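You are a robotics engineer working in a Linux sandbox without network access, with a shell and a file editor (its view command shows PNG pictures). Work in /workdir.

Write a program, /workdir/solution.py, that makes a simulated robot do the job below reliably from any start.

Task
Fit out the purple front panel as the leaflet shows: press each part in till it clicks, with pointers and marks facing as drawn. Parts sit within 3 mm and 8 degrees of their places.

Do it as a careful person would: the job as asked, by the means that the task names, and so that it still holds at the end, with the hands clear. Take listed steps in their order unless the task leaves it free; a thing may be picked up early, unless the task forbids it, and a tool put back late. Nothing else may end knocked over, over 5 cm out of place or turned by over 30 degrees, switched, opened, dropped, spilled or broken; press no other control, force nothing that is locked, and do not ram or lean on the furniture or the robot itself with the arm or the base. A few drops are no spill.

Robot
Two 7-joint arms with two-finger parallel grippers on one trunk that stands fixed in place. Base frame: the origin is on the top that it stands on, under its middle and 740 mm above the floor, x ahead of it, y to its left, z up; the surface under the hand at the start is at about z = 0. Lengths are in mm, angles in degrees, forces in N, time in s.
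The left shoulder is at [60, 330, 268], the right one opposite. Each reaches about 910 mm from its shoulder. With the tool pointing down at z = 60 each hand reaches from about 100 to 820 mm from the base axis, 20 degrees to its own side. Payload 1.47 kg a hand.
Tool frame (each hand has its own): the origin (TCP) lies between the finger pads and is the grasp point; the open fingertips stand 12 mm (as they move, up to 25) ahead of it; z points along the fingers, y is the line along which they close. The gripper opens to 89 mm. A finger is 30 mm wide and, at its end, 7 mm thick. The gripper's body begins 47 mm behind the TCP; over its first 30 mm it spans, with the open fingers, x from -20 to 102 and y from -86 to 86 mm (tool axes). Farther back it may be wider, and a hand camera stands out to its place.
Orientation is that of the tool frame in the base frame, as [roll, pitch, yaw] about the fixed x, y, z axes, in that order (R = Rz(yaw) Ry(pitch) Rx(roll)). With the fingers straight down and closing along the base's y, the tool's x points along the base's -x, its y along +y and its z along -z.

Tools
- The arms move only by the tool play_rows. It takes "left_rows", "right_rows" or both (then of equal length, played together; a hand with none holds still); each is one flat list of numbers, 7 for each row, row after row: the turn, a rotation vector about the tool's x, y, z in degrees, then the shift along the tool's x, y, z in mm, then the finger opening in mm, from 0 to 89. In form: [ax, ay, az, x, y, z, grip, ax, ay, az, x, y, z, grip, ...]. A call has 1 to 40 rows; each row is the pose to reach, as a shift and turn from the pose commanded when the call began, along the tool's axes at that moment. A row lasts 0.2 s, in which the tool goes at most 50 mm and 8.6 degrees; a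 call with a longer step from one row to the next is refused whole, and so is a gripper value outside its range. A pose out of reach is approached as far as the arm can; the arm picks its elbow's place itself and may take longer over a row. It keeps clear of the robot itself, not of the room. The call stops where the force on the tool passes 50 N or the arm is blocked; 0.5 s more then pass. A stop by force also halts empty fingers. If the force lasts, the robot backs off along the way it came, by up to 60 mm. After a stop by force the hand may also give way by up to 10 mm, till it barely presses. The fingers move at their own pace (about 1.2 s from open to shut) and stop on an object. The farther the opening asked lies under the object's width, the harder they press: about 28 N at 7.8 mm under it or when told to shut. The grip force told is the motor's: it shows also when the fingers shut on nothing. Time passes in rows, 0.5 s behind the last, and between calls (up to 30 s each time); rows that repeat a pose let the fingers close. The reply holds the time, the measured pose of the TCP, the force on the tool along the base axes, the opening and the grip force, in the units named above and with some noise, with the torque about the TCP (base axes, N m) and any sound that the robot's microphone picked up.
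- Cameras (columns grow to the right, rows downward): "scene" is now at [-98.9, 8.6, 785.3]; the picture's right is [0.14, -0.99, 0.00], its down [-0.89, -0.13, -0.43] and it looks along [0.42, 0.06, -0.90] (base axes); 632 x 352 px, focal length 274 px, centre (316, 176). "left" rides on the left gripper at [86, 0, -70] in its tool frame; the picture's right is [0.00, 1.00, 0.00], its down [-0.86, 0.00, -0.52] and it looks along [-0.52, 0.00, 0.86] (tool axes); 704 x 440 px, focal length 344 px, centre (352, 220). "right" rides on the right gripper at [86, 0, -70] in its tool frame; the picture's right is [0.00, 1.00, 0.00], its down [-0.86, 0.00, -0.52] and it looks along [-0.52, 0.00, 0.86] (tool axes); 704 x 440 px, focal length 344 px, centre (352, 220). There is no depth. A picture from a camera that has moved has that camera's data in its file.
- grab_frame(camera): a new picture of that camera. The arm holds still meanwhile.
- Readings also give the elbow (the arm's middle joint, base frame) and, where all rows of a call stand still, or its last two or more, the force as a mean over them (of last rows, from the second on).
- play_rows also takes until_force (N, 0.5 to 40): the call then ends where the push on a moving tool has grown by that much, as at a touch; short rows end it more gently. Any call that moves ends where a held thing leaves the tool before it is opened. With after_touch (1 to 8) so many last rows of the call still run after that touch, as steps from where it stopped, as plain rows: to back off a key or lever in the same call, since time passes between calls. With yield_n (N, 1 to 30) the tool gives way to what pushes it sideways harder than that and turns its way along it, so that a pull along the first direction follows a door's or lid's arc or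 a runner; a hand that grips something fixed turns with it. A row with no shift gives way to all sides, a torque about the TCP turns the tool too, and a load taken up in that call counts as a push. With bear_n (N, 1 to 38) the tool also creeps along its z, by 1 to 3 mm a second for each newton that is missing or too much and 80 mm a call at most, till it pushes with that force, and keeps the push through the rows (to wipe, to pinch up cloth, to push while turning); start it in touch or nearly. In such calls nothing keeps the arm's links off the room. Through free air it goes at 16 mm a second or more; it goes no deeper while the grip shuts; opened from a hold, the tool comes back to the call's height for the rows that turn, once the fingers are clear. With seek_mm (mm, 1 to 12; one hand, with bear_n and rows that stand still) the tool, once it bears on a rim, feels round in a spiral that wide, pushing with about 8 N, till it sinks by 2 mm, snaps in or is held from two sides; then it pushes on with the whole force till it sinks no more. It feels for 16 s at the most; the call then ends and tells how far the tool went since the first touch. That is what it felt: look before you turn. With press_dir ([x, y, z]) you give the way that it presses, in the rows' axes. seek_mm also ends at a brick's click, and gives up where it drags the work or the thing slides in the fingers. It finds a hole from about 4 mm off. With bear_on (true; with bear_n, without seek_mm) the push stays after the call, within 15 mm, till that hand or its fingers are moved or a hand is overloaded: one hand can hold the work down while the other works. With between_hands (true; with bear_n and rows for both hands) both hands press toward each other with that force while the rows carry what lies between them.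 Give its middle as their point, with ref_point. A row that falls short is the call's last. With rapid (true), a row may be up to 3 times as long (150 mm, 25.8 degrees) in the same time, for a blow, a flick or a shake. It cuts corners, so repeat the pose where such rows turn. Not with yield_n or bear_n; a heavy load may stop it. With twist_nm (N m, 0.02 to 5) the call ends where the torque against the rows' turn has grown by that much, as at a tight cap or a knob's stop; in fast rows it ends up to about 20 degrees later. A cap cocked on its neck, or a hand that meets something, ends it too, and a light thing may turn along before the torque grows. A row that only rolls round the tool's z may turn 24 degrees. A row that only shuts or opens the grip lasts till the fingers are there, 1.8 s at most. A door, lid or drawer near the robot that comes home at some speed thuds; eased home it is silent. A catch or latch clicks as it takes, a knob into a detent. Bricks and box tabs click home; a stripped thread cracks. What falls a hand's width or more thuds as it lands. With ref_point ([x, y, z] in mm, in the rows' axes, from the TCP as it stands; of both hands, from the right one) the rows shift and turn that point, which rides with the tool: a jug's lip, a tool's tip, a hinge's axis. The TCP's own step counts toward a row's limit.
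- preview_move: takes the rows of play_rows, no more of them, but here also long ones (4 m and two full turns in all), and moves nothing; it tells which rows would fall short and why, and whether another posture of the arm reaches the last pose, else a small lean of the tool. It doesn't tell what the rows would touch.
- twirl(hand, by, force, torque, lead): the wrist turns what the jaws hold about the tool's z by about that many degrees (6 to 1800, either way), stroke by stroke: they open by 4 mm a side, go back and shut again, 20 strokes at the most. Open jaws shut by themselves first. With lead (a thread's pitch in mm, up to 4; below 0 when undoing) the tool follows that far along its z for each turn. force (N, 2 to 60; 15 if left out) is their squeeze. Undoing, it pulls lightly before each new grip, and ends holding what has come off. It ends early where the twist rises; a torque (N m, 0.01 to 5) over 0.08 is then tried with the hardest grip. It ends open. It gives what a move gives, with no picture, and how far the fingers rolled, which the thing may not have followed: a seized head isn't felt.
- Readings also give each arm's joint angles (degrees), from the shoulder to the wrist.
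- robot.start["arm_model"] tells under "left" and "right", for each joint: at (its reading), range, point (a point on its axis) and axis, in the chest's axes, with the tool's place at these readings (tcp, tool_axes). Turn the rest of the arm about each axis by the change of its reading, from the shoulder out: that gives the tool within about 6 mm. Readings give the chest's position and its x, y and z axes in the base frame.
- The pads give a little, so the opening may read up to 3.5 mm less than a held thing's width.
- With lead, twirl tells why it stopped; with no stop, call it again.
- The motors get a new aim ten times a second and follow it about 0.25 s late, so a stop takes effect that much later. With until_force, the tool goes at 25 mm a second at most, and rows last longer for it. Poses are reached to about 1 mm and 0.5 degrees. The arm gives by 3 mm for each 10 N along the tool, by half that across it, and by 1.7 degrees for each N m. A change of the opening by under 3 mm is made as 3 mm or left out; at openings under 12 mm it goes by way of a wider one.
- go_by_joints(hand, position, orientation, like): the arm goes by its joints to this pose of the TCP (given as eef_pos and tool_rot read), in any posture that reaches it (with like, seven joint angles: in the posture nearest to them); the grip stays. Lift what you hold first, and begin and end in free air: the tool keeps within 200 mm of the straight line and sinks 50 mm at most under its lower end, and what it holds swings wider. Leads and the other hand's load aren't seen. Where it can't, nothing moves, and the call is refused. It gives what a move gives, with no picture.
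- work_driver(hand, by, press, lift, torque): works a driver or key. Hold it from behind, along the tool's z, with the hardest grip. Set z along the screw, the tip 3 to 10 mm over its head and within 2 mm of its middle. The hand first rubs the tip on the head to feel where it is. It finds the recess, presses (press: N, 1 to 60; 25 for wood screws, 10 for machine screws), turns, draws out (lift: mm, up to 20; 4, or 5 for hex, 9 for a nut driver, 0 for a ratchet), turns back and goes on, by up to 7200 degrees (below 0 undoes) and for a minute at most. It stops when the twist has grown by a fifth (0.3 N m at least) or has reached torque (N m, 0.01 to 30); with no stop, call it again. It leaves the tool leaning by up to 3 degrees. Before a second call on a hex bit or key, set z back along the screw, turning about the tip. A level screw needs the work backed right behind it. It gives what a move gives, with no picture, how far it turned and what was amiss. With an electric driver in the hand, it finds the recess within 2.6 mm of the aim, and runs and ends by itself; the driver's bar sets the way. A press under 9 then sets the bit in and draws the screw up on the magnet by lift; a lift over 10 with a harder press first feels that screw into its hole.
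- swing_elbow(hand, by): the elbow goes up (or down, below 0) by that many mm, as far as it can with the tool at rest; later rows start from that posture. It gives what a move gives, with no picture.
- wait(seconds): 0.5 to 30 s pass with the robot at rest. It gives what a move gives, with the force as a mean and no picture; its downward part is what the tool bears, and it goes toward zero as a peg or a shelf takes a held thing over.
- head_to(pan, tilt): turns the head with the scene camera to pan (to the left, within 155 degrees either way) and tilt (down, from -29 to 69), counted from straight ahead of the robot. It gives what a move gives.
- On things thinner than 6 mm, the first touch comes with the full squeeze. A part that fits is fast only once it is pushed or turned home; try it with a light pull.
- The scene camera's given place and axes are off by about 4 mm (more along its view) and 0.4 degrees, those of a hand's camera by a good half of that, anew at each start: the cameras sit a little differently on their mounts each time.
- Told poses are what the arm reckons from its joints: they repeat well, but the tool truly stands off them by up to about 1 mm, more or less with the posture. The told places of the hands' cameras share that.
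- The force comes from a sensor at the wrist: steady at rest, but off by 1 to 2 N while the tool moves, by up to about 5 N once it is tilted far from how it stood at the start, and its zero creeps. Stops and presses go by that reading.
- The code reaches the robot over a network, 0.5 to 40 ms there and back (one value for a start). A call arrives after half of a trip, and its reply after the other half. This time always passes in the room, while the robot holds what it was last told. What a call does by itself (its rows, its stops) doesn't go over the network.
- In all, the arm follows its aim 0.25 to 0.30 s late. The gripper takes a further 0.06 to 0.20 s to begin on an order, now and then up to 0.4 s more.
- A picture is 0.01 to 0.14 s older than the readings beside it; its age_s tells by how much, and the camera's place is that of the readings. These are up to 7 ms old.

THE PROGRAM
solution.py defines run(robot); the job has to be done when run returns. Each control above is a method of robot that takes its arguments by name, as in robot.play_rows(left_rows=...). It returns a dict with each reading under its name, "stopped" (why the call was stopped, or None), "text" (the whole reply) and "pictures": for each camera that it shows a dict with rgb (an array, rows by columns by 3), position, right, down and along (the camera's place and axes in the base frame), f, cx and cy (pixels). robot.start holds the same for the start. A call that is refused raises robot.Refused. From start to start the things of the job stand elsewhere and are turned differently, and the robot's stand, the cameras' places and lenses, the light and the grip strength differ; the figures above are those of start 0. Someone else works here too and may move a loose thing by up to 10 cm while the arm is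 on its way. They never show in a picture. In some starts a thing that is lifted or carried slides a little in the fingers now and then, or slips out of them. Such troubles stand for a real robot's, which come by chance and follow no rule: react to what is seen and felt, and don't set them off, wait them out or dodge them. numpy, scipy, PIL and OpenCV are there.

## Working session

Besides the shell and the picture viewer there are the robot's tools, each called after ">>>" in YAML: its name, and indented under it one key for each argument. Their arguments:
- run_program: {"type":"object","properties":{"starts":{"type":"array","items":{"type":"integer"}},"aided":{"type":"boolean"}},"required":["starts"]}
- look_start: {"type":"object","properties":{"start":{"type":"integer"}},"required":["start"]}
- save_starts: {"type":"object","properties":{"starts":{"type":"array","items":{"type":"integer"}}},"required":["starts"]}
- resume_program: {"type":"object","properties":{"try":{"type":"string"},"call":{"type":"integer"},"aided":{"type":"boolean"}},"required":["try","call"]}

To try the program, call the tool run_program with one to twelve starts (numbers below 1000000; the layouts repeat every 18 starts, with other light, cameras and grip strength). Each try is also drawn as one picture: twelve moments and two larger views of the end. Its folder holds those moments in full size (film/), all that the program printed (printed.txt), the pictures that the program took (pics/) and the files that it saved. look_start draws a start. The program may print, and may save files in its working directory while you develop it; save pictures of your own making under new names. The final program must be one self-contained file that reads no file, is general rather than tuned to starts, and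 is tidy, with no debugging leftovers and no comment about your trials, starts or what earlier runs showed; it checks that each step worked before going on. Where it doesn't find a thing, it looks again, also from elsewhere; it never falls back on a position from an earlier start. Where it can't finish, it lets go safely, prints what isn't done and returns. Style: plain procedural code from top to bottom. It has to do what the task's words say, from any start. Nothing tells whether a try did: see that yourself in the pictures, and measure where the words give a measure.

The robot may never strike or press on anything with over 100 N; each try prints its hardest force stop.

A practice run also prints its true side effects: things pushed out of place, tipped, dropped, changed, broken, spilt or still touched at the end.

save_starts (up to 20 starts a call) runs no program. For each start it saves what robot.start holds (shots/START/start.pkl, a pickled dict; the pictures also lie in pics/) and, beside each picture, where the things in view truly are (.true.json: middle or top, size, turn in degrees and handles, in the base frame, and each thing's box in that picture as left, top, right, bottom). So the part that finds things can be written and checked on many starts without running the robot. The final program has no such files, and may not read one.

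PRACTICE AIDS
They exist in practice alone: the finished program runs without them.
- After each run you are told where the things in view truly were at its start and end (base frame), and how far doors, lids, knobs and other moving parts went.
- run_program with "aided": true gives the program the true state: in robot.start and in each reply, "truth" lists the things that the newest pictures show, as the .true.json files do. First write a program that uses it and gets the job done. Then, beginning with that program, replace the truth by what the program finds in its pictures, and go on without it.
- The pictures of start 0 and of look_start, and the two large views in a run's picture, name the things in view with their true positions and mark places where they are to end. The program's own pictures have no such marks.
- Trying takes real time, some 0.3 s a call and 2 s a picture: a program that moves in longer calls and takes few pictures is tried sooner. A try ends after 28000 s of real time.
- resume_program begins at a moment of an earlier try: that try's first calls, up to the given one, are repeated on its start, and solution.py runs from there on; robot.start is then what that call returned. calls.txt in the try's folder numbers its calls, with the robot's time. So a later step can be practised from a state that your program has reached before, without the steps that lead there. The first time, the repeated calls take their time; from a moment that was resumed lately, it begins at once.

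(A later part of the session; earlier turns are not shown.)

View /workdir/pics/m.png

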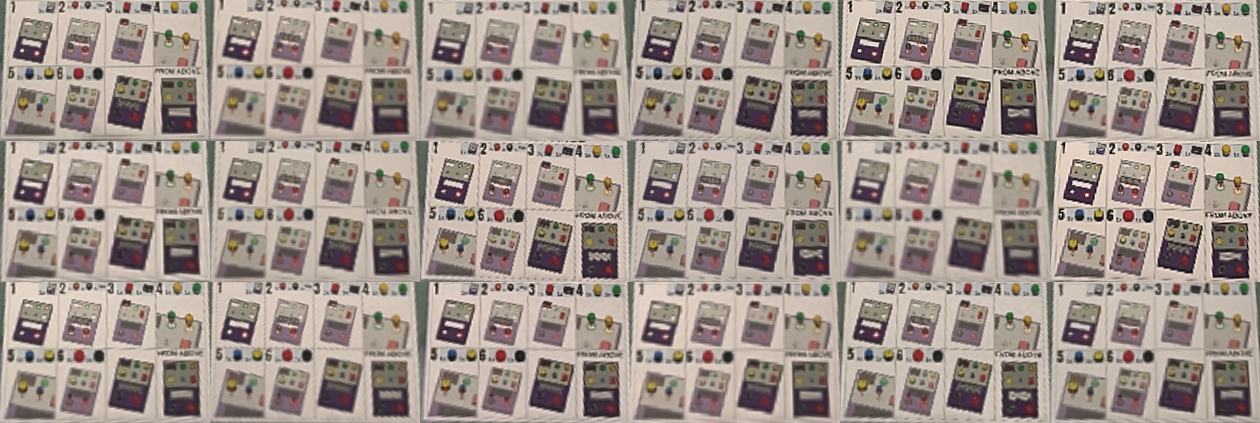

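```bash
cd /workdir && cat dev/build.sh && wc -l src/* && cat src/a_model.py src/b_vision.py
```

```text
#!/bin/sh
cd /workdir; cat src/*.py "$@" > solution.py; python3 -m pyflakes solution.py 2>/dev/null; python3 -c "import ast;ast.parse(open('/workdir/solution.py').read())"; wc -l solution.py
  258 src/a_model.py
  545 src/b_vision.py
  258 src/c_motion.py
  506 src/d_job.py
 1567 total
"""Fits out the welder's purple front panel in the order of the leaflet.

Panel, leaflet and parts are found by matching simple solid models to the pictures. Each part is
picked up, measured in the fingers against the panel, set into its place and pressed till it clicks.

Lengths are in mm, angles in degrees. A "frame" is a pair (rotation matrix, origin). A tool "pose" is
[x, y, z, yaw, pitch]: at pitch 0 the fingers point down, and a positive pitch raises the camera's side.
"""
import functools
import itertools

import cv2
import numpy as np
from scipy.ndimage import gaussian_filter1d
from scipy.spatial.transform import Rotation

JOB = {}
UP = np.array([0., 0, 1])


class Setback(Exception):
    """A step has not worked and is to be tried anew."""


class OutOfReach(Setback):
    """A move cannot be made; nothing has moved."""


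class Lost(Setback):
    """A part is not to be found."""


# ---------------------------------------------------------------- geometry

def turn(axis, angle):
    c, s = np.cos(np.radians(angle)), np.sin(np.radians(angle))
    return np.array({"x": [[1, 0, 0], [0, c, -s], [0, s, c]],
                     "y": [[c, 0, s], [0, 1, 0], [-s, 0, c]],
                     "z": [[c, -s, 0], [s, c, 0], [0, 0, 1]]}[axis])


def spin(vector):
    return Rotation.from_rotvec(vector, degrees=True).as_matrix()


def wrap(angle, period=360):
    return (angle + period / 2) % period - period / 2


def bearing(vector):
    return np.degrees(np.arctan2(vector[1], vector[0]))


def heading(frame):
    return bearing(frame[0][:, 0])


def lean(frame):
    return np.degrees(np.arccos(np.clip(frame[0][2, 2], -1, 1)))


def level_frame(x, y, z, yaw):
    return turn("z", yaw), np.array([x, y, z], float)


def turned(frame, yaw):
    return turn("z", yaw) @ frame[0], frame[1]


def carry(frame, points):
    return np.asarray(points, float) @ frame[0].T + frame[1]


def chain(outer, inner):
    return outer[0] @ inner[0], carry(outer, inner[1])


def inverse(frame):
    return frame[0].T, -frame[0].T @ frame[1]


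def ramp(value, zero, one):
    return np.clip((value - zero) / (one - zero), 0, 1)


def disc(radius, z, x=0, y=0):
    angles = np.linspace(0, 2 * np.pi, 32, endpoint=False)
    return np.c_[x + radius * np.cos(angles), y + radius * np.sin(angles), np.full(32, z)]


def rect(length, width, z, x=0, y=0):
    return np.array([[x + i * length / 2, y + j * width / 2, z] for i in (-1, 1) for j in (-1, 1)])


def drum(radius, low, high, bevel=0, x=0, y=0):
    return np.vstack([disc(radius, low, x, y), disc(radius, high - bevel, x, y), disc(radius - bevel, high, x, y)])


def block(length, width, low, high, x=0, y=0):
    return np.vstack([rect(length, width, low, x, y), rect(length, width, high, x, y)])


# ---------------------------------------------------------------- the things of the job
# A shape is a list of convex solids (paint, corners). The panel's frame lies in the middle of its face,
# x towards the meter and the lamps. A part's frame lies under its foot and is fitted parallel to that.

# tint: its hue, how far that may be off, and the saturation from which on it is sure
HUES = {"red": (352, 28, .36), "yellow": (50, 30, .36), "green": (130, 45, .36), "blue": (215, 28, .36),
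        "purple": (284, 36, .22)}

# paint: its colour in a picture balanced on the bench, and the tints that it may be taken for
PAINTS = {
    "bench": ((135, 135, 135), ["pale"]),
    "black": ((32, 30, 30), ["dark"]),
    "glass": ((45, 30, 30), ["dark", "red", "half"]),
    "red": ((175, 38, 46), ["red"]),
    "yellow": ((205, 165, 30), ["yellow"]),
    "green": ((42, 140, 62), ["green"]),
    "blue": ((45, 95, 185), ["blue"]),
    "brass": ((175, 140, 75), ["yellow", "half"]),
    "steel": ((135, 135, 138), ["pale", "half"]),
    "white": ((205, 200, 190), ["pale"]),
    "plate": ((180, 178, 162), ["pale"]),
    "cradle": ((150, 143, 122), ["pale", "dark", "yellow"]),
    "purple": ((90, 64, 104), ["purple"]),
    "flank": ((75, 55, 85), ["purple", "dark"]),
    "grey": ((62, 60, 60), ["dark", "pale"]),
    "hole": ((42, 32, 24), ["dark", "yellow", "purple", "pale"]),
    "unknown": ((np.nan,) * 3, []),
}

FACE = 38.0
PANEL = [("unknown", block(254, 184, -FACE, -30)), ("cradle", block(250, 180, -30, -14)),
         ("flank", block(230, 160, -16, 0)), ("purple", rect(230, 160, 0)), ("plate", rect(106.2, 150.2, 0, 58)),
         ("green", disc(12.2, 0, 90, -8)), ("hole", disc(7.6, 0, 90, -8)),
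         ("yellow", disc(12.2, 0, 90, -53)), ("hole", disc(7.6, 0, 90, -53)),
         ("grey", disc(19.5, 0, -79, 40)), ("hole", disc(10.8, 0, -79, 40)),
         ("red", disc(19.5, 0, -79, -40)), ("hole", disc(10.8, 0, -79, -40)),
         ("hole", rect(26, 45, 0, 88, 45)), ("hole", rect(28, 21, 0, 36, -53)), ("hole", rect(32, 104, 0, -25)),
         ("unknown", drum(6.5, 0, 13, 3, 36, 47)), ("unknown", drum(6.5, 0, 13, 3, 36, -6))]

# The leaflet stands like a tent; its frame lies in the middle of its front lower edge.
LEAFLET_WIDTH, LEAFLET_SLANT, LEAFLET_LEAN = 420, 282, 20
LEAFLET = block(0, LEAFLET_WIDTH, 0, LEAFLET_SLANT) @ turn("y", LEAFLET_LEAN).T


# A part: its size; seat, its foot's place on the panel; travel, how far it goes in; head, the heights
# between which it is gripped; tips, the fingertips' height on it; repeat, the turn after which it
# looks the same (0 for any).
def socket(paint, y):
    return dict(size=(32, 32, 31), seat=(-79, y, -17.5), travel=17.5, head=(18, 31), tips=20, repeat=0,
                shape=[(paint, drum(10.3, 0, 17)), (paint, drum(15.8, 17, 30.9, 1.9)), ("brass", disc(8.6, 31.4))])


def lamp(paint, y):
    return dict(size=(19.4, 19.4, 28), seat=(90, y, -14), travel=14, head=(13, 25), tips=16, repeat=0,
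                shape=[("black", drum(7, 0, 13)), ("steel", drum(9.7, 13, 16.6)),
                       (paint, np.vstack([drum(9.2, 16.6, 24.4), disc(6.6, 27.2)]))])


def knob(paint, line, radius, y):
    return dict(size=(2 * radius, 2 * radius, 19), seat=(36, y, 1.6), travel=11.4, head=(6, 19), tips=4, repeat=360,
                shape=[("black", drum(radius + .3, 0, 3)), ("black", drum(radius - .6, 3, 18.2, 1)),
                       (paint, disc(radius - 2.5, 18.4)), (line, rect(radius - 1.6, 1.8, 19, radius / 2 + .3))])


def cap(paint, y):
    return dict(size=(21, 21, 20), seat=(-79, y, 5), travel=8.8, head=(8, 20), tips=11.5, repeat=0,
                shape=[(paint, drum(4.8, 0, 7.7)), (paint, drum(10.3, 7.7, 20.1, 1.4))])


PARTS = {
    "red socket": socket("red", -40),
    "black socket": socket("black", 40),
    "vent grille": dict(size=(38, 110, 16), seat=(-25, 0, -7), travel=7, head=(7, 16), tips=5, repeat=180,
                        shape=[("black", block(30.8, 102.8, 0, 6.4)), ("black", block(37.7, 108.8, 6.4, 15.7))]),
    "rocker switch": dict(size=(32, 25, 30), seat=(36, -53, -16), travel=16, head=(16, 19), tips=10, repeat=360,
                          shape=[("black", block(27.2, 20.6, 0, 15.7)), ("black", block(31.9, 25, 15.7, 18.8)),
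                                 ("red", np.vstack([rect(24.9, 19.3, 18.8), rect(0, 19.3, 28.6, 12.7),
                                                    rect(0, 19.3, 23, -12.8)]))]),
    "amp meter": dict(size=(30, 49, 23), seat=(88, 45, -14), travel=14, head=(14, 22), tips=10, repeat=360,
                      shape=[("black", block(24.9, 44.6, 0, 14)), ("black", block(29.7, 48.9, 14, 21.7)),
                             ("glass", rect(22, 42, 21.8)), ("white", rect(2.4, 30.5, 22.5, -13.1))]),
    "yellow lamp": lamp("yellow", -53),
    "green lamp": lamp("green", -8),
    "small knob": knob("blue", "white", 10, -6),
    "large knob": knob("yellow", "black", 15.5, 47),
    "red cap": cap("red", -40),
    "black cap": cap("black", 40),
}


def is_round(name):
    return PARTS[name]["size"][0] == PARTS[name]["size"][1]


def corners(name, frame):
    return carry(frame, np.vstack([points for _, points in PARTS[name]["shape"]]))


def middle(name, frame):
    return carry(frame, [0, 0, PARTS[name]["size"][2] / 2])


def about_middle(name, rotation, centre):
    return rotation, centre - rotation[:, 2] * PARTS[name]["size"][2] / 2


def seat(name):
    return JOB["panel"][0], carry(JOB["panel"], PARTS[name]["seat"])


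def misturn(name, frame):
    """The turn that would make a part face as the leaflet shows."""
    repeat = PARTS[name]["repeat"]
    return wrap(heading(JOB["panel"]) - heading(frame), repeat) if repeat else 0


# ---------------------------------------------------------------- the robot's own shape

SIDE = {"left": 1, "right": -1}
SHOULDER = {hand: np.array([60., 330 * side]) for hand, side in SIDE.items()}
CAMERA = np.array([86., 0, -70])
FLANGE = np.array([0., 0, -247])
RESTING_JOINTS = (-79, -20, 0, 122, 0, 78)  # out to the side, with the elbow up
OPEN, SHUT = 89, 0
PITCH_RANGE = (-28, 68)
PITCHES = (0, -10, 10, -20, 20, -27, 30, 42, 54, 65)
RELEASE = 8  # how much wider than a fitted part the fingers open
CRUISE = 72  # the least height of fingers and load on their way across


def fingertip(opening):
    """How far the fingertips stand ahead of the TCP; the fingers swing on links of 55 mm."""
    return np.sqrt(55 ** 2 - (opening / 2 - 9) ** 2) - 30


def tool_frame(pose):
    return turn("z", pose[3]) @ turn("y", 180 + pose[4]), np.array(pose[:3], float)


def reading(hand, what):
    return np.array(JOB["reading"][f"{hand}_{what}"], float)


def tool(hand):
    return Rotation.from_euler("xyz", reading(hand, "tool_rot"), degrees=True).as_matrix(), reading(hand, "eef_pos")


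def call(control, **arguments):
    reply = getattr(JOB["robot"], control)(**arguments)
    if "left_eef_pos" in reply:
        JOB["reading"] = reply
    for sound in JOB["heard"]:
        JOB["heard"][sound] += str(reply.get("heard")).count(sound)
    return reply


# ---------------------------------------------------------------- pictures

def make_view(picture, mount=np.zeros(6), fingers=()):
    """A picture with its camera's frame, and its colours balanced on the bench."""
    u, _, v = np.linalg.svd(np.array([picture["right"], picture["down"], picture["along"]], float).T)
    view = dict(rgb=np.asarray(picture["rgb"], np.float32), frame=(u @ v, np.array(picture["position"], float)),
                f=picture["f"], centre=np.array([picture["cx"], picture["cy"]]) - .5, fingers=list(fingers))
    view = remount(view, mount)
    rows, columns = np.mgrid[:len(view["rgb"]):4, :view["rgb"].shape[1]:4]
    sample = view["rgb"][::4, ::4]
    bench = (np.ptp(sample, axis=2) < .25 * sample.max(2)) & (sample.max(2) > 55)
    bare = bench & on_bench(to_plane(view, np.dstack([columns, rows]), 0))
    bare &= draw(view, backdrop(view) + view["fingers"])[::4, ::4] < 0
    view["rgb"] = view["rgb"] * (135 / np.median(sample[bare if bare.sum() > 300 else bench], axis=0))
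    grey = view["rgb"][::4, ::4].mean(2)
    weight = (bare & (abs(grey - 135) < 38)) + np.float32(1e-3)
    light = cv2.GaussianBlur(np.clip(grey, 97, 173) * weight, (0, 0), 10) / cv2.GaussianBlur(weight, (0, 0), 10)
    view["light"] = cv2.resize(light, view["rgb"].shape[1::-1])
    return view


def remount(view, mount):
    return {**view, "frame": chain(view["frame"], (spin(mount[3:]), mount[:3]))}


def finger_solids(frame, opening):
    tip, half = fingertip(opening), opening / 2
    solids = []
    for side in (-1, 1):
        solids.append(np.vstack([rect(33, 10, tip + 1, 0, side * (half + 4)), rect(33, 17, tip - 45, 0, side * (half + 7))]))
        solids.append(np.vstack([rect(40, 28, tip - 36, 0, side * (half + 15)), rect(40, 70, -75, 0, side * (half + 30))]))
    return [("unknown", carry(frame, points)) for points in solids]


def take_view(hand):
    """A hand camera's picture, placed by the tool's reading so that the eye and the fingers agree."""
    picture = {**call("grab_frame", camera=hand)["pictures"][hand], "position": carry(tool(hand), CAMERA)}
    return make_view(picture, JOB["mount"][hand], finger_solids(tool(hand), reading(hand, "width")))


def project(view, points):
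    local = (points - view["frame"][1]) @ view["frame"][0]
    return local[..., :2] / np.maximum(local[..., 2:], 1) * view["f"] + view["centre"]


def to_plane(view, pixels, z):
    axes, eye = view["frame"]
    rays = (np.asarray(pixels) - view["centre"]) / view["f"] @ axes[:, :2].T + axes[:, 2]
    return eye + rays * (z - eye[2]) / np.minimum(rays[..., 2:], -1e-3)


def sample_at(image, pixels):
    pixels = np.asarray(pixels, np.float32)
    return cv2.remap(image, pixels[..., 0], pixels[..., 1], cv2.INTER_LINEAR)


def on_bench(points):
    """Whether places lie on the stretch of bench that belongs to this job."""
    centre = JOB["panel"][1] if "panel" in JOB else (300, 0)
    return (abs(points[..., 0] - centre[0] + 50) < 350) & (abs(points[..., 1] - centre[1]) < 500)


def darkness(grey):
    """How black each pixel is. A glossy top is as grey as a shadow, but sharp edges part it from the bench."""
    smooth = cv2.GaussianBlur(grey, (0, 0), .8)
    slope = np.hypot(*np.gradient(smooth))
    count, regions = cv2.connectedComponents((slope < max(.03, 5 * np.median(slope))).astype(np.uint8), connectivity=4)
    wide = np.bincount(regions[smooth > .9], minlength=count) > 400
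    wide[0] = False
    enclosed = cv2.erode((~wide[regions]).astype(np.float32), np.ones((5, 5)))
    return np.maximum(ramp(grey, .62, .42), enclosed * ramp(grey, 1.3, .85))


def tints(view):
    """For each tint, how much each pixel looks like it."""
    if "tints" not in view:
        rgb = cv2.GaussianBlur(view["rgb"], (0, 0), .7)
        hue, saturation, value = cv2.split(cv2.cvtColor(rgb, cv2.COLOR_RGB2HSV))
        found = {name: ramp(abs(wrap(hue - centre)), spread + 6, spread - 6)
                 * ramp(saturation, .6 * vivid, vivid) * ramp(saturation * value, 40 * vivid, 80 * vivid)
                 for name, (centre, spread, vivid) in HUES.items()}
        plain = np.clip(1 - sum(found.values()), 0, 1)
        dark = darkness(rgb.mean(2) / view["light"])
        view["tints"] = dict(found, dark=plain * dark, pale=plain * (1 - dark), half=np.full_like(dark, .6))
    return view["tints"]


def likeness(view, paint):
    maps = tints(view)
    if ("paint", paint) not in maps:
        maps["paint", paint] = np.clip(sum((maps[tint] for tint in PAINTS[paint][1]), 0 * maps["dark"]), 0, 1)
    return maps["paint", paint]


# ---------------------------------------------------------------- drawing models and fitting their edges

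def floor_at(point):
    """The height of the panel's face or of the bench, whichever is under a point."""
    return FACE if (abs(carry(inverse(JOB["panel"]), point)[:2]) < (117, 82)).all() else 0
< truncated lines 366-520 >
...nel(view, cover=()):
    """Updates the panel's frame from a near picture; it has some play in its cradle."""
    numbers, quality = fit_edges(lambda n: [panel_scene(view, level_frame(*n), cover)],
                                 [*JOB["panel"][1][:2], FACE, heading(JOB["panel"])], [3, 3, .5, 1], (9, 6, 4, 2, 2))
    if quality > .4:
        JOB["panel"] = level_frame(*numbers)
    return quality > .4


def find_panel(view):
    score, (x, y, _, yaw) = match_panel(view, range(100, 650, 10), range(-400, 401, 10), range(0, 360, 15), 20)
    if score < .4:
        return False
    fine = np.arange(-10, 11, 2)
    JOB["panel"] = level_frame(*match_panel(view, x + fine, y + fine, yaw + fine / 1.5)[1])
    return True


def find_leaflet(view):
    """Finds the leaflet by its margin, which is lighter than what lies around it."""
    half = LEAFLET_WIDTH / 2
    rim = [(y, 0, 0, -1) for y in np.linspace(-half + 10, half - 10, 20)]
    rim += [(side * half, z, side, 0) for z in np.linspace(10, LEAFLET_SLANT - 10, 14) for side in (-1, 1)]
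    points = np.array([[0, y + step * dy, z + step * dz] for step in (-6, 9) for y, z, dy, dz in rim])
    paper = ramp(view["rgb"][..., 0], 100, 170) * ramp(view["rgb"][..., 0] - view["rgb"][..., 2], 4, 18)
    score, place = best_place(view, paper, points @ turn("y", LEAFLET_LEAN).T, np.repeat([1, -1], len(rim)) / len(rim),
                              range(250, 800, 5), JOB["panel"][1][1] + np.arange(-400, 401, 8), 0, range(-24, 25, 2))
    if score > .3:
        JOB["leaflet"] = level_frame(*place)
    return score > .3


def measure_leaflet(views):
    def scenes(n):
        sheet = [("white", carry(level_frame(*n), LEAFLET))]
        return [(view, sheet + panel_solids(view, JOB["panel"]) + view["fingers"], [0]) for view in views]

    numbers, quality = fit_edges(scenes, [*JOB["leaflet"][1], heading(JOB["leaflet"])], [8, 8, .01, 2], (10, 7, 4, 3))
    if quality > .3:
        JOB["leaflet"] = level_frame(*numbers)


def fit_mount(views):
    """How a hand's camera sits on its mount, from pictures of the panel taken from several sides."""
    near = np.arange(-16, 17, 2)
    x, y, _ = JOB["panel"][1]
    places = [match_panel(view, x + near, y + near, heading(JOB["panel"]) + near[::4] / 8)[1] for view in views]
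    numbers, quality = fit_edges(lambda n: [panel_scene(remount(view, n[4:]), level_frame(*n[:4])) for view in views],
                                 [*np.mean(places, axis=0), *np.zeros(6)], [5, 5, .01, 2, 3, 3, 3, .3, .3, .3],
                                 (14, 10, 7, 4, 3, 2, 2))
    return numbers[4:], level_frame(*numbers[:4]), quality


# ---------------------------------------------------------------- finding parts

def resting_turns(name, tumbled):
    """The ways in which a part may rest, each as a list of rotations about the vertical."""
    def around(rest, span=360, step=15):
        return [turn("z", yaw) @ rest for yaw in range(0, span, step)]

    rests = [np.eye(3), turn("x", 180)] if tumbled else [np.eye(3)]
    if is_round(name):
        return [[rest] for rest in rests] + [around(turn("y", tilt)) for tilt in (72, 90) if tumbled]
    if name == "vent grille":
        return [around(rest, 180, 6) for rest in rests] + [around(turn("y", 90), 360, 6)] * tumbled
    if tumbled:
        return [around(rest) for rest in rests + [turn("x", 84), turn("x", -84), turn("y", 84), turn("y", -84)]]
    return [around(rests[0], 180, 12)]


def unexplained(view):
    """How little each pixel looks like the backdrop, and where the backdrop is known at all."""
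    if "unexplained" not in view:
        solids = backdrop(view) + view["fingers"]
        labels = draw(view, solids)
        paints = np.array([paint for paint, _ in solids] + ["bench"])
        explained = np.zeros(labels.shape, np.float32)
        for paint in set(paints):
            region = cv2.dilate((paints == paint)[labels].astype(np.uint8), np.ones((5, 5)))
            explained = np.maximum(explained, region * likeness(view, paint))
        known = (paints != "unknown")[labels].astype(np.float32)
        view["unexplained"] = np.array([(1 - explained) * known, known])
    return view["unexplained"].copy()


def match_part(view, odd, known, name, frame, slide):
    """Slides a part's drawing over the picture by up to so many pixels.

    Gives how much of the unexplained it explains, the share of it that looks right, and its frame there.
    """
    solids = part_solids(view, name, frame)
    pixels = project(view, corners(name, frame))
    corner = np.floor(pixels.min(0)).astype(int)
    size = np.ceil(pixels.max(0)).astype(int) - corner + 1
    if size.max() > 500:
        return 0, 0, frame
    labels = draw(view, solids, corner, size, zoom=2)

    def window(image):
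        shift = np.c_[np.eye(2), slide - corner]
        return cv2.warpAffine(image, shift, tuple(int(v) for v in size + 2 * slide), flags=cv2.INTER_NEAREST)

    seen, strange = window(known), window(odd)
    layers = [(cv2.resize((labels == number).astype(np.float32), tuple(int(v) for v in size), interpolation=cv2.INTER_AREA),
               window(likeness(view, paint)) * seen) for number, (paint, _) in enumerate(solids)]
    gains = sum(cv2.matchTemplate(like + strange - seen, layer, cv2.TM_CCORR) for layer, like in layers)
    _, gain, _, (column, row) = cv2.minMaxLoc(gains)
    cut = np.s_[row:row + size[1], column:column + size[0]]
    area = sum(layer for layer, _ in layers)
    share = sum((like[cut] * layer).sum() for layer, like in layers) / max((seen[cut] * area).sum(), .8 * area.sum())
    centre = middle(name, frame)
    moved = to_plane(view, project(view, centre) + (column - slide, row - slide), centre[2])
    return gain, share, about_middle(name, frame[0], moved)


def match_at(view, odd, known, name, rotations, pixel, slide):
    """The best match of a part that rests on the bench or the panel around a pixel."""
    floor, matches = floor_at(to_plane(view, pixel, FACE + 10)), []
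    for rotation in rotations:
        height = floor - corners(name, about_middle(name, rotation, np.zeros(3)))[:, 2].min()
        matches.append(match_part(view, odd, known, name, about_middle(name, rotation, to_plane(view, pixel, height)), slide))
    return max(matches, key=lambda match: match[0])


def beyond_panel(view, point):
    """Whether the panel may hide some of a thing at this point."""
    place, eye = carry(inverse(JOB["panel"]), [point, view["frame"][1]])[:, :2] / (115, 80)
    side = abs(place).argmax()
    return abs(place[side]) > 1 > eye[side] * np.sign(place[side])


def fit_part(views, name, frame, spread, axes=np.eye(3), held=False, reaches=(5, 3, 2, 2)):
    """Refines a part's frame; spread tells how far it may shift along and turn about the axes."""
    layers = []
    for view in views:
        behind, before = [], []
        (before if beyond_panel(view, frame[1]) else behind).extend(panel_solids(view, JOB["panel"], name))
        (behind if held else before).extend(view["fingers"])
        layers.append((view, behind, before))

    def moved(n):
        return about_middle(name, spin(axes @ n[3:]) @ frame[0], middle(name, frame) + axes @ n[:3])

    def scenes(n):
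        return [(view, behind + part_solids(view, name, moved(n)) + before,
                 len(behind) + np.arange(len(PARTS[name]["shape"]))) for view, behind, before in layers]

    numbers, quality = fit_edges(scenes, np.zeros(6), spread, reaches)
    return moved(numbers), quality


def colours_on(view, frame, xs, ys, z):
    """The picture's colours on a grid of points of a part."""
    return sample_at(view["rgb"], project(view, carry(frame, [[[x, y, z] for y in ys] for x in xs])))


def face_by_mark(view, frame):
    """Turns the upright meter's frame to the side on which its white mark is."""
    def whiteness(candidate):
        return np.median(colours_on(view, candidate, [-13.6, -13.1, -12.6], range(-12, 13, 2), 22.5)[..., 1], axis=1).max()

    return max(frame, turned(frame, 180), key=whiteness)


def face_by_pointer(view, name, frame):
    """Turns an upright knob's frame to its pointer; colour shows that even in glare and shadow."""
    along, across = np.linspace(2.2, PARTS[name]["size"][0] / 2 - 3.2, 16), np.linspace(-2, 2, 21)

    def ridge(candidate):
        colours = colours_on(view, candidate, along, across, 19)
        line = (colours[..., 0] - colours[..., 2]) * (1 if name == "small knob" else -1)
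        return line - np.linspace(line[:, 0], line[:, -1], len(across)).T

    frame = max((turned(frame, yaw) for yaw in range(0, 360, 4)), key=lambda candidate: ridge(candidate)[:, 8:13].mean())
    for _ in range(2):
        weights = ridge(frame)
        weights = (weights - .3 * weights.max(1, keepdims=True)).clip(1e-6)
        offsets = weights @ across / weights.sum(1)
        frame = turned(frame, np.degrees(np.polyfit(along, offsets, 1)[0] + along @ offsets / (along @ along)) / 2)
    return frame


def fit_facing(views, name, frame, spread, axes=np.eye(3), held=False):
    """Refines an upright part's frame and finds out which way it faces."""
    starts = [frame, turned(frame, 180)] if name == "rocker switch" else [frame]
    frame, quality = max((fit_part(views, name, start, spread, axes, held) for start in starts), key=lambda fit: fit[1])
    if name == "amp meter":
        return fit_part(views, name, face_by_mark(views[-1], frame), spread, axes, held, (3, 2))
    if "knob" in name:
        frame, quality = fit_part(views, name, face_by_pointer(views[-1], name, frame), spread, axes, held, (3, 2))
        return face_by_pointer(views[-1], name, frame), quality
    return frame, quality


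def fit_upright(views, name, frame):
    return fit_facing(views, name, frame, [4, 4, .1 if frame[1][2] < 5 else 2, .05, .05, 6])


def find_parts(view):
    """The loose parts that a picture shows, as name: (frame, quality)."""
    rest, known = unexplained(view)
    names, found = [name for name in PARTS if name not in JOB["fitted"]], {}
    for _ in range(3):
        mask = cv2.morphologyEx((rest > .6).astype(np.uint8), cv2.MORPH_CLOSE, np.ones((5, 5)))
        _, blobs, boxes, centres = cv2.connectedComponentsWithStats(cv2.morphologyEx(mask, cv2.MORPH_OPEN, np.ones((5, 5))))
        for number in set(range(1, len(boxes))) - {*blobs[[0, -1]].flat, *blobs[:, [0, -1]].flat}:
            place = to_plane(view, centres[number], 12)
            scale = np.linalg.norm(place - view["frame"][1]) / view["f"]
            if not (names and on_bench(place) and scale < 2 and 110 < boxes[number, 4] * scale ** 2 < 14000):
                continue
            slide = int(boxes[number, 2:4].max() / 2 + 6 / scale)
            matches = [(*match_at(view, rest, known, name, rotations, centres[number], slide), name)
                       for name in names for rotations in resting_turns(name, name in JOB["tumbled"])]
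            gain, share, frame, name = max(matches, key=lambda match: match[0] * match[1] ** 2)
            if share < .68:
                rest[blobs == number] = 0
                continue
            if lean(frame) < 1:
                frame, quality = fit_upright([view], name, frame)
            else:
                frame, quality = fit_part([view], name, frame, [4, 4, 1, 6, 6, 8])
            covered = cv2.dilate((draw(view, part_solids(view, name, frame)) >= 0).astype(np.uint8), np.ones((7, 7))) > 0
            rest[covered], known[covered] = 0, 0
            if quality > .45 and quality * share > found.get(name, (None, 0))[1]:
                found[name] = frame, quality * share
    return found


def study_part(views, name, guess):
    """How a part lies that may have tumbled, from pictures taken from different sides; None if they do not show it."""
    maps, starts = [unexplained(view) for view in views], [guess]
    for rotations in resting_turns(name, True):
        frames = [match_at(view, *pair, name, rotations, project(view, middle(name, guess)), 25)[2]
                  for view, pair in zip(views, maps)]
        centre = sight_crossing(views, [middle(name, frame) for frame in frames])
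        starts += [about_middle(name, frame[0], centre) for frame in frames[:len(rotations)]]
    best = (-np.inf, None)
    for start in starts:
        frame, quality = fit_part(views, name, start, [3, 3, 3, 8, 8, 8], reaches=(7, 5, 3, 2, 2))
        gain = sum(match_part(view, *pair, name, frame, 0)[0] for view, pair in zip(views, maps))
        floor = floor_at(middle(name, frame))
        gap = corners(name, frame)[:, 2].min() - floor
        score = gain + abs(gain) * (quality - np.arctan((max(gap, 0) if floor else abs(gap)) / 5) / 2)
        if quality > .35 and score > best[0]:
            best = score, frame
    return best[1]


def seen_in_seat(view, name):
    """A part's frame if the picture shows it sitting loosely in its own place, else None."""
    frame, quality = fit_upright([view], name, (seat(name)[0], seat(name)[1] + 2 * UP))
    share = match_part(view, *unexplained(view), name, frame, 0)[1]
    return frame if quality > .7 and share > .7 and np.linalg.norm((frame[1] - seat(name)[1])[:2]) < 5 else None


def sight_crossing(views, points):
    """The place nearest to the lines of sight from each camera through its point."""
    matrix, target = .01 * np.eye(3), .01 * np.mean(points, axis=0)
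    for view, point in zip(views, points):
        ray = (point - view["frame"][1]) / np.linalg.norm(point - view["frame"][1])
        across = np.eye(3) - np.outer(ray, ray)
        matrix, target = matrix + across, target + across @ point
    return np.linalg.solve(matrix, target)


def track_part(view, name, frame):
    """A loose part's frame if it still is about where it was, else None."""
    odd, known = unexplained(view)
    slide = int(7 * view["f"] / np.linalg.norm(frame[1] - view["frame"][1]))
    _, share, near = match_part(view, odd, known, name, frame, slide)
    if lean(frame) < 1:
        fits = [fit_upright([view], name, start) for start in (frame, near)]
    else:
        fits = [fit_part([view], name, start, [3, 3, .3, 1, 1, 3]) for start in (frame, near)]
    frame, quality = max(fits, key=lambda fit: fit[1])
    return frame if min(share, quality) > .35 and share + quality > 1.15 else None


def is_gone(view, name, frame):
    """Whether the picture shows the place of a part, and shows it bare."""
    odd, known = unexplained(view)
    place = (draw(view, part_solids(view, name, frame)) >= 0) & (draw(view, backdrop(view)) < 0)
    return (place * known).sum() > 250 and odd[place].sum() < .15 * known[place].sum()


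def read_pointer(view, name, frame, axes):
    """A held knob's frame, turned as its pointer shows; the knob may have slid in the fingers."""
    fits = [fit_facing([view], name, (frame[0], frame[1] - (0, 0, drop)), [1.5, .7, 2, .05, .05, 10], axes, True)
            for drop in (0, 4, 8)]
    return turned(frame, heading(max(fits, key=lambda fit: fit[1])[0]) - heading(frame))
```

```bash
cd /workdir && sed -n 100,265p src/b_vision.py
```

```text
def part_solids(view, name, frame):
    """A part's solids in the base frame, from the farthest to the nearest, without what is sunk in the panel."""
    lowest = (-np.inf, -np.inf, floor_at(frame[1]) or -np.inf)
    eye = carry(inverse(frame), view["frame"][1])[2]
    order = sorted(PARTS[name]["shape"], key=lambda s: -max(s[1][0, 2] - eye, eye - s[1][:, 2].max(), 0))
    return [(paint, np.maximum(carry(frame, points), lowest)) for paint, points in order]


def panel_solids(view, panel, without=None):
    solids = [(paint, carry(panel, points)) for paint, points in PANEL]
    frames = {name: (panel[0], carry(panel, PARTS[name]["seat"])) for name in JOB["fitted"] if name != without}
    for name in sorted(frames, key=lambda n: -np.linalg.norm(frames[n][1] - view["frame"][1])):
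        solids += part_solids(view, name, frames[name])
    return solids


def backdrop(view):
    """All that is known to be in the picture apart from loose parts and the fingers."""
    solids = [("unknown", drum(56, 0, 60)), ("unknown", block(130, 90, 40, 330, -15))]
    for x, y in SHOULDER.values():
        solids += [("unknown", drum(68, 0, 12, 0, x, y)), ("unknown", drum(52, 0, 300, 0, x, y))]
    if "leaflet" in JOB:
        tent = np.vstack([rect(205, LEAFLET_WIDTH + 12, 0, 97), rect(12, LEAFLET_WIDTH + 20, 272, 97)])
        solids.append(("unknown", carry(JOB["leaflet"], tent)))
    return solids + (panel_solids(view, JOB["panel"]) if "panel" in JOB else [])


def draw(view, solids, corner=(0, 0), size=None, zoom=1):
    """For each pixel of a window, the number of the solid seen there, or -1."""
    width, height = view["rgb"].shape[1::-1] if size is None else size
    labels = np.full((zoom * height, zoom * width), -1, np.int16)
    for number, (_, points) in enumerate(solids):
        depth = (points - view["frame"][1]) @ view["frame"][0][:, 2] - 10
        ahead = depth > 0
        if not ahead.all():
            share = (depth[ahead, None] / (depth[ahead, None] - depth[~ahead]))[..., None]
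            cuts = points[ahead, None] * (1 - share) + points[~ahead] * share
            points = np.vstack([points[ahead], cuts.reshape(-1, 3)])
        if len(points):
            pixels = ((project(view, points) - corner + .5) * zoom - .5) * 16
            cv2.fillConvexPoly(labels, cv2.convexHull(pixels.round().astype(np.int32)), number, shift=4)
    return labels


def model_edges(view, solids, wanted):
    """Points on the visible edges of the wanted solids, each between two of all the solids' corners."""
    labels = draw(view, solids, zoom=2)
    size = np.array(view["rgb"].shape[1::-1])
    colours = np.array([PAINTS[paint][0] for paint, _ in solids] + [PAINTS["bench"][0]])
    firsts = np.cumsum([0] + [len(points) for _, points in solids])
    table = [np.zeros((0, 8))]
    for number in wanted:
        points = solids[number][1]
        if ((points - view["frame"][1]) @ view["frame"][0][:, 2]).min() < 10:
            continue
        pixels = project(view, points)
        start = cv2.convexHull(pixels.astype(np.float32), returnPoints=False)[:, 0]
        end = np.roll(start, -1)
        sides = pixels[end] - pixels[start]
        lengths = np.linalg.norm(sides, axis=1) + 1e-9
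        marks = np.r_[0, np.cumsum(lengths)]
        along = np.arange(.5, marks[-1], 1.5)
        side = np.searchsorted(marks, along) - 1
        share = (along - marks[side]) / lengths[side]
        places = pixels[start[side]] + sides[side] * share[:, None]
        normals = sides[side, ::-1] * (1, -1) / lengths[side, None]
        inner, outer, beyond = (
            labels[tuple(np.clip((places + step * normals) * 2 + 1, 0, 2 * size - 1).astype(int).T[::-1])]
            for step in (-.8, 1, 2))
        contrast = colours[number] - colours[outer]
        good = (inner == number) & (outer < number) & (beyond < number) & (np.linalg.norm(contrast, axis=1) > 45)
        good &= ((places > 6) & (places < size - 7)).all(1)
        table.append(np.c_[firsts[number] + start[side], firsts[number] + end[side], share, normals, contrast][good])
    table = np.vstack(table)
    return dict(ends=table[:, :2].astype(int), share=table[:, 2:3], normals=table[:, 3:5], contrast=table[:, 5:])


def edge_pixels(view, solids, edges):
    pixels = project(view, np.vstack([points for _, points in solids]))
    return pixels[edges["ends"][:, 0]] * (1 - edges["share"]) + pixels[edges["ends"][:, 1]] * edges["share"]


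def seen_edges(view, pixels, edges, reach):
    """How far out from each model edge point the picture's edge lies, and how clear it is."""
    if not len(pixels):
        return np.zeros((2, 0))
    steps = np.arange(-reach - 1.5, reach + 1.6, .25)
    colours = sample_at(view["rgb"], pixels[:, None] + steps[:, None] * edges["normals"][:, None])
    profiles = np.einsum("ijk,ik->ij", colours, edges["contrast"]) / (edges["contrast"] ** 2).sum(1)[:, None]
    slopes = -4 * gaussian_filter1d(profiles, 2.4, axis=1, order=1, mode="nearest")
    rows = np.arange(len(pixels))
    peak = (slopes * np.exp(-.5 * (steps / reach) ** 2))[:, 5:-5].argmax(1) + 5
    for _ in range(3):
        peak += np.argmax([slopes[rows, peak + i] for i in (-1, 0, 1)], axis=0) - 1
    before, top, after = (slopes[rows, peak + i] for i in (-1, 0, 1))
    fine = np.clip(.5 * (before - after) / np.minimum(before - 2 * top + after, -1e-9), -1, 1)
    return np.array([steps[peak] + .25 * fine, ramp(top, .03, .13)])


def fit_edges(scenes, guess, spread, reaches=(6, 4, 3, 2, 2)):
    """Moves a model's numbers till its edges lie on the pictures' edges.

    scenes(numbers) lists (view, solids, which solids count). Gives the numbers and the share of edges met.
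    """
    guess, spread = np.array(guess, float), np.array(spread, float)
    numbers, quality = guess.copy(), 0
    for reach in reaches:
        now = scenes(numbers)
        edges = [model_edges(*scene) for scene in now]
        pixels = [edge_pixels(view, solids, e) for (view, solids, _), e in zip(now, edges)]
        gaps, clarity = np.hstack([seen_edges(s[0], p, e, reach) for s, p, e in zip(now, pixels, edges)])
        if len(gaps) < 10:
            return numbers, 0
        slopes = np.array([np.concatenate([((edge_pixels(view, solids, e) - p) * e["normals"]).sum(1)
                                           for (view, solids, _), p, e in zip(scenes(numbers + step), pixels, edges)])
                           for step in .02 * np.eye(len(numbers))]).T / .02
        change = np.zeros(len(numbers))
        for _ in range(6):
            weights = clarity / (1 + ((gaps - slopes @ change) / (.2 * reach)) ** 2)
            change = np.linalg.solve(slopes.T @ (slopes * weights[:, None]) + np.diag(spread ** -2),
                                     slopes.T @ (weights * gaps) - (numbers - guess) / spread ** 2)
        numbers = numbers + change
        quality = np.mean(clarity * ramp(abs(gaps - slopes @ change), 1.5, .5))
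    return numbers, quality


# ---------------------------------------------------------------- finding the panel and the leaflet

def best_place(view, image, points, weights, xs, ys, z, yaws):
    """The level frame on a grid at which the weighted sum of the image at the points is greatest."""
    origins = np.array(list(itertools.product(xs, ys, [z])))
    best = (-np.inf, None)
    for yaw in yaws:
        scores = sample_at(image, project(view, origins[:, None] + points @ turn("z", yaw).T)) @ weights
        best = max(best, (scores.max(), [*origins[scores.argmax()], yaw]), key=lambda entry: entry[0])
    return best


def match_panel(view, xs, ys, yaws, step=8):
    """Matches the pattern of the panel's purple; the score is about 1 for a full match."""
    points = np.array(list(itertools.product(range(-132, 133, step), range(-100, 101, step), [0])), float)
    plan = dict(frame=(turn("y", 180), np.array([0, 0, 1e4])), f=1e4, centre=np.array([150, 150]))
    labels = draw(plan, PANEL, size=(300, 300))[tuple(project(plan, points).astype(int).T[::-1])]
    purple = labels == [paint for paint, _ in PANEL].index("purple")
    weights = np.where(purple, 1 / purple.sum(), -1 / (~purple).sum())
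    return best_place(view, likeness(view, "purple"), points, weights, xs, ys, FACE, yaws)


def panel_scene(view, panel, cover=()):
    return view, panel_solids(view, panel) + list(cover) + view["fingers"], range(3, len(PANEL))


def measure_panel(view, cover=()):
    """Updates the panel's frame from a near picture; it has some play in its cradle."""
    numbers, quality = fit_edges(lambda n: [panel_scene(view, level_frame(*n), cover)],
                                 [*JOB["panel"][1][:2], FACE, heading(JOB["panel"])], [3, 3, .5, 1], (9, 6, 4, 2, 2))
    if quality > .4:
        JOB["panel"] = level_frame(*numbers)
    return quality > .4


def find_panel(view):
    score, (x, y, _, yaw) = match_panel(view, range(100, 650, 10), range(-400, 401, 10), range(0, 360, 15), 20)
    if score < .4:
```

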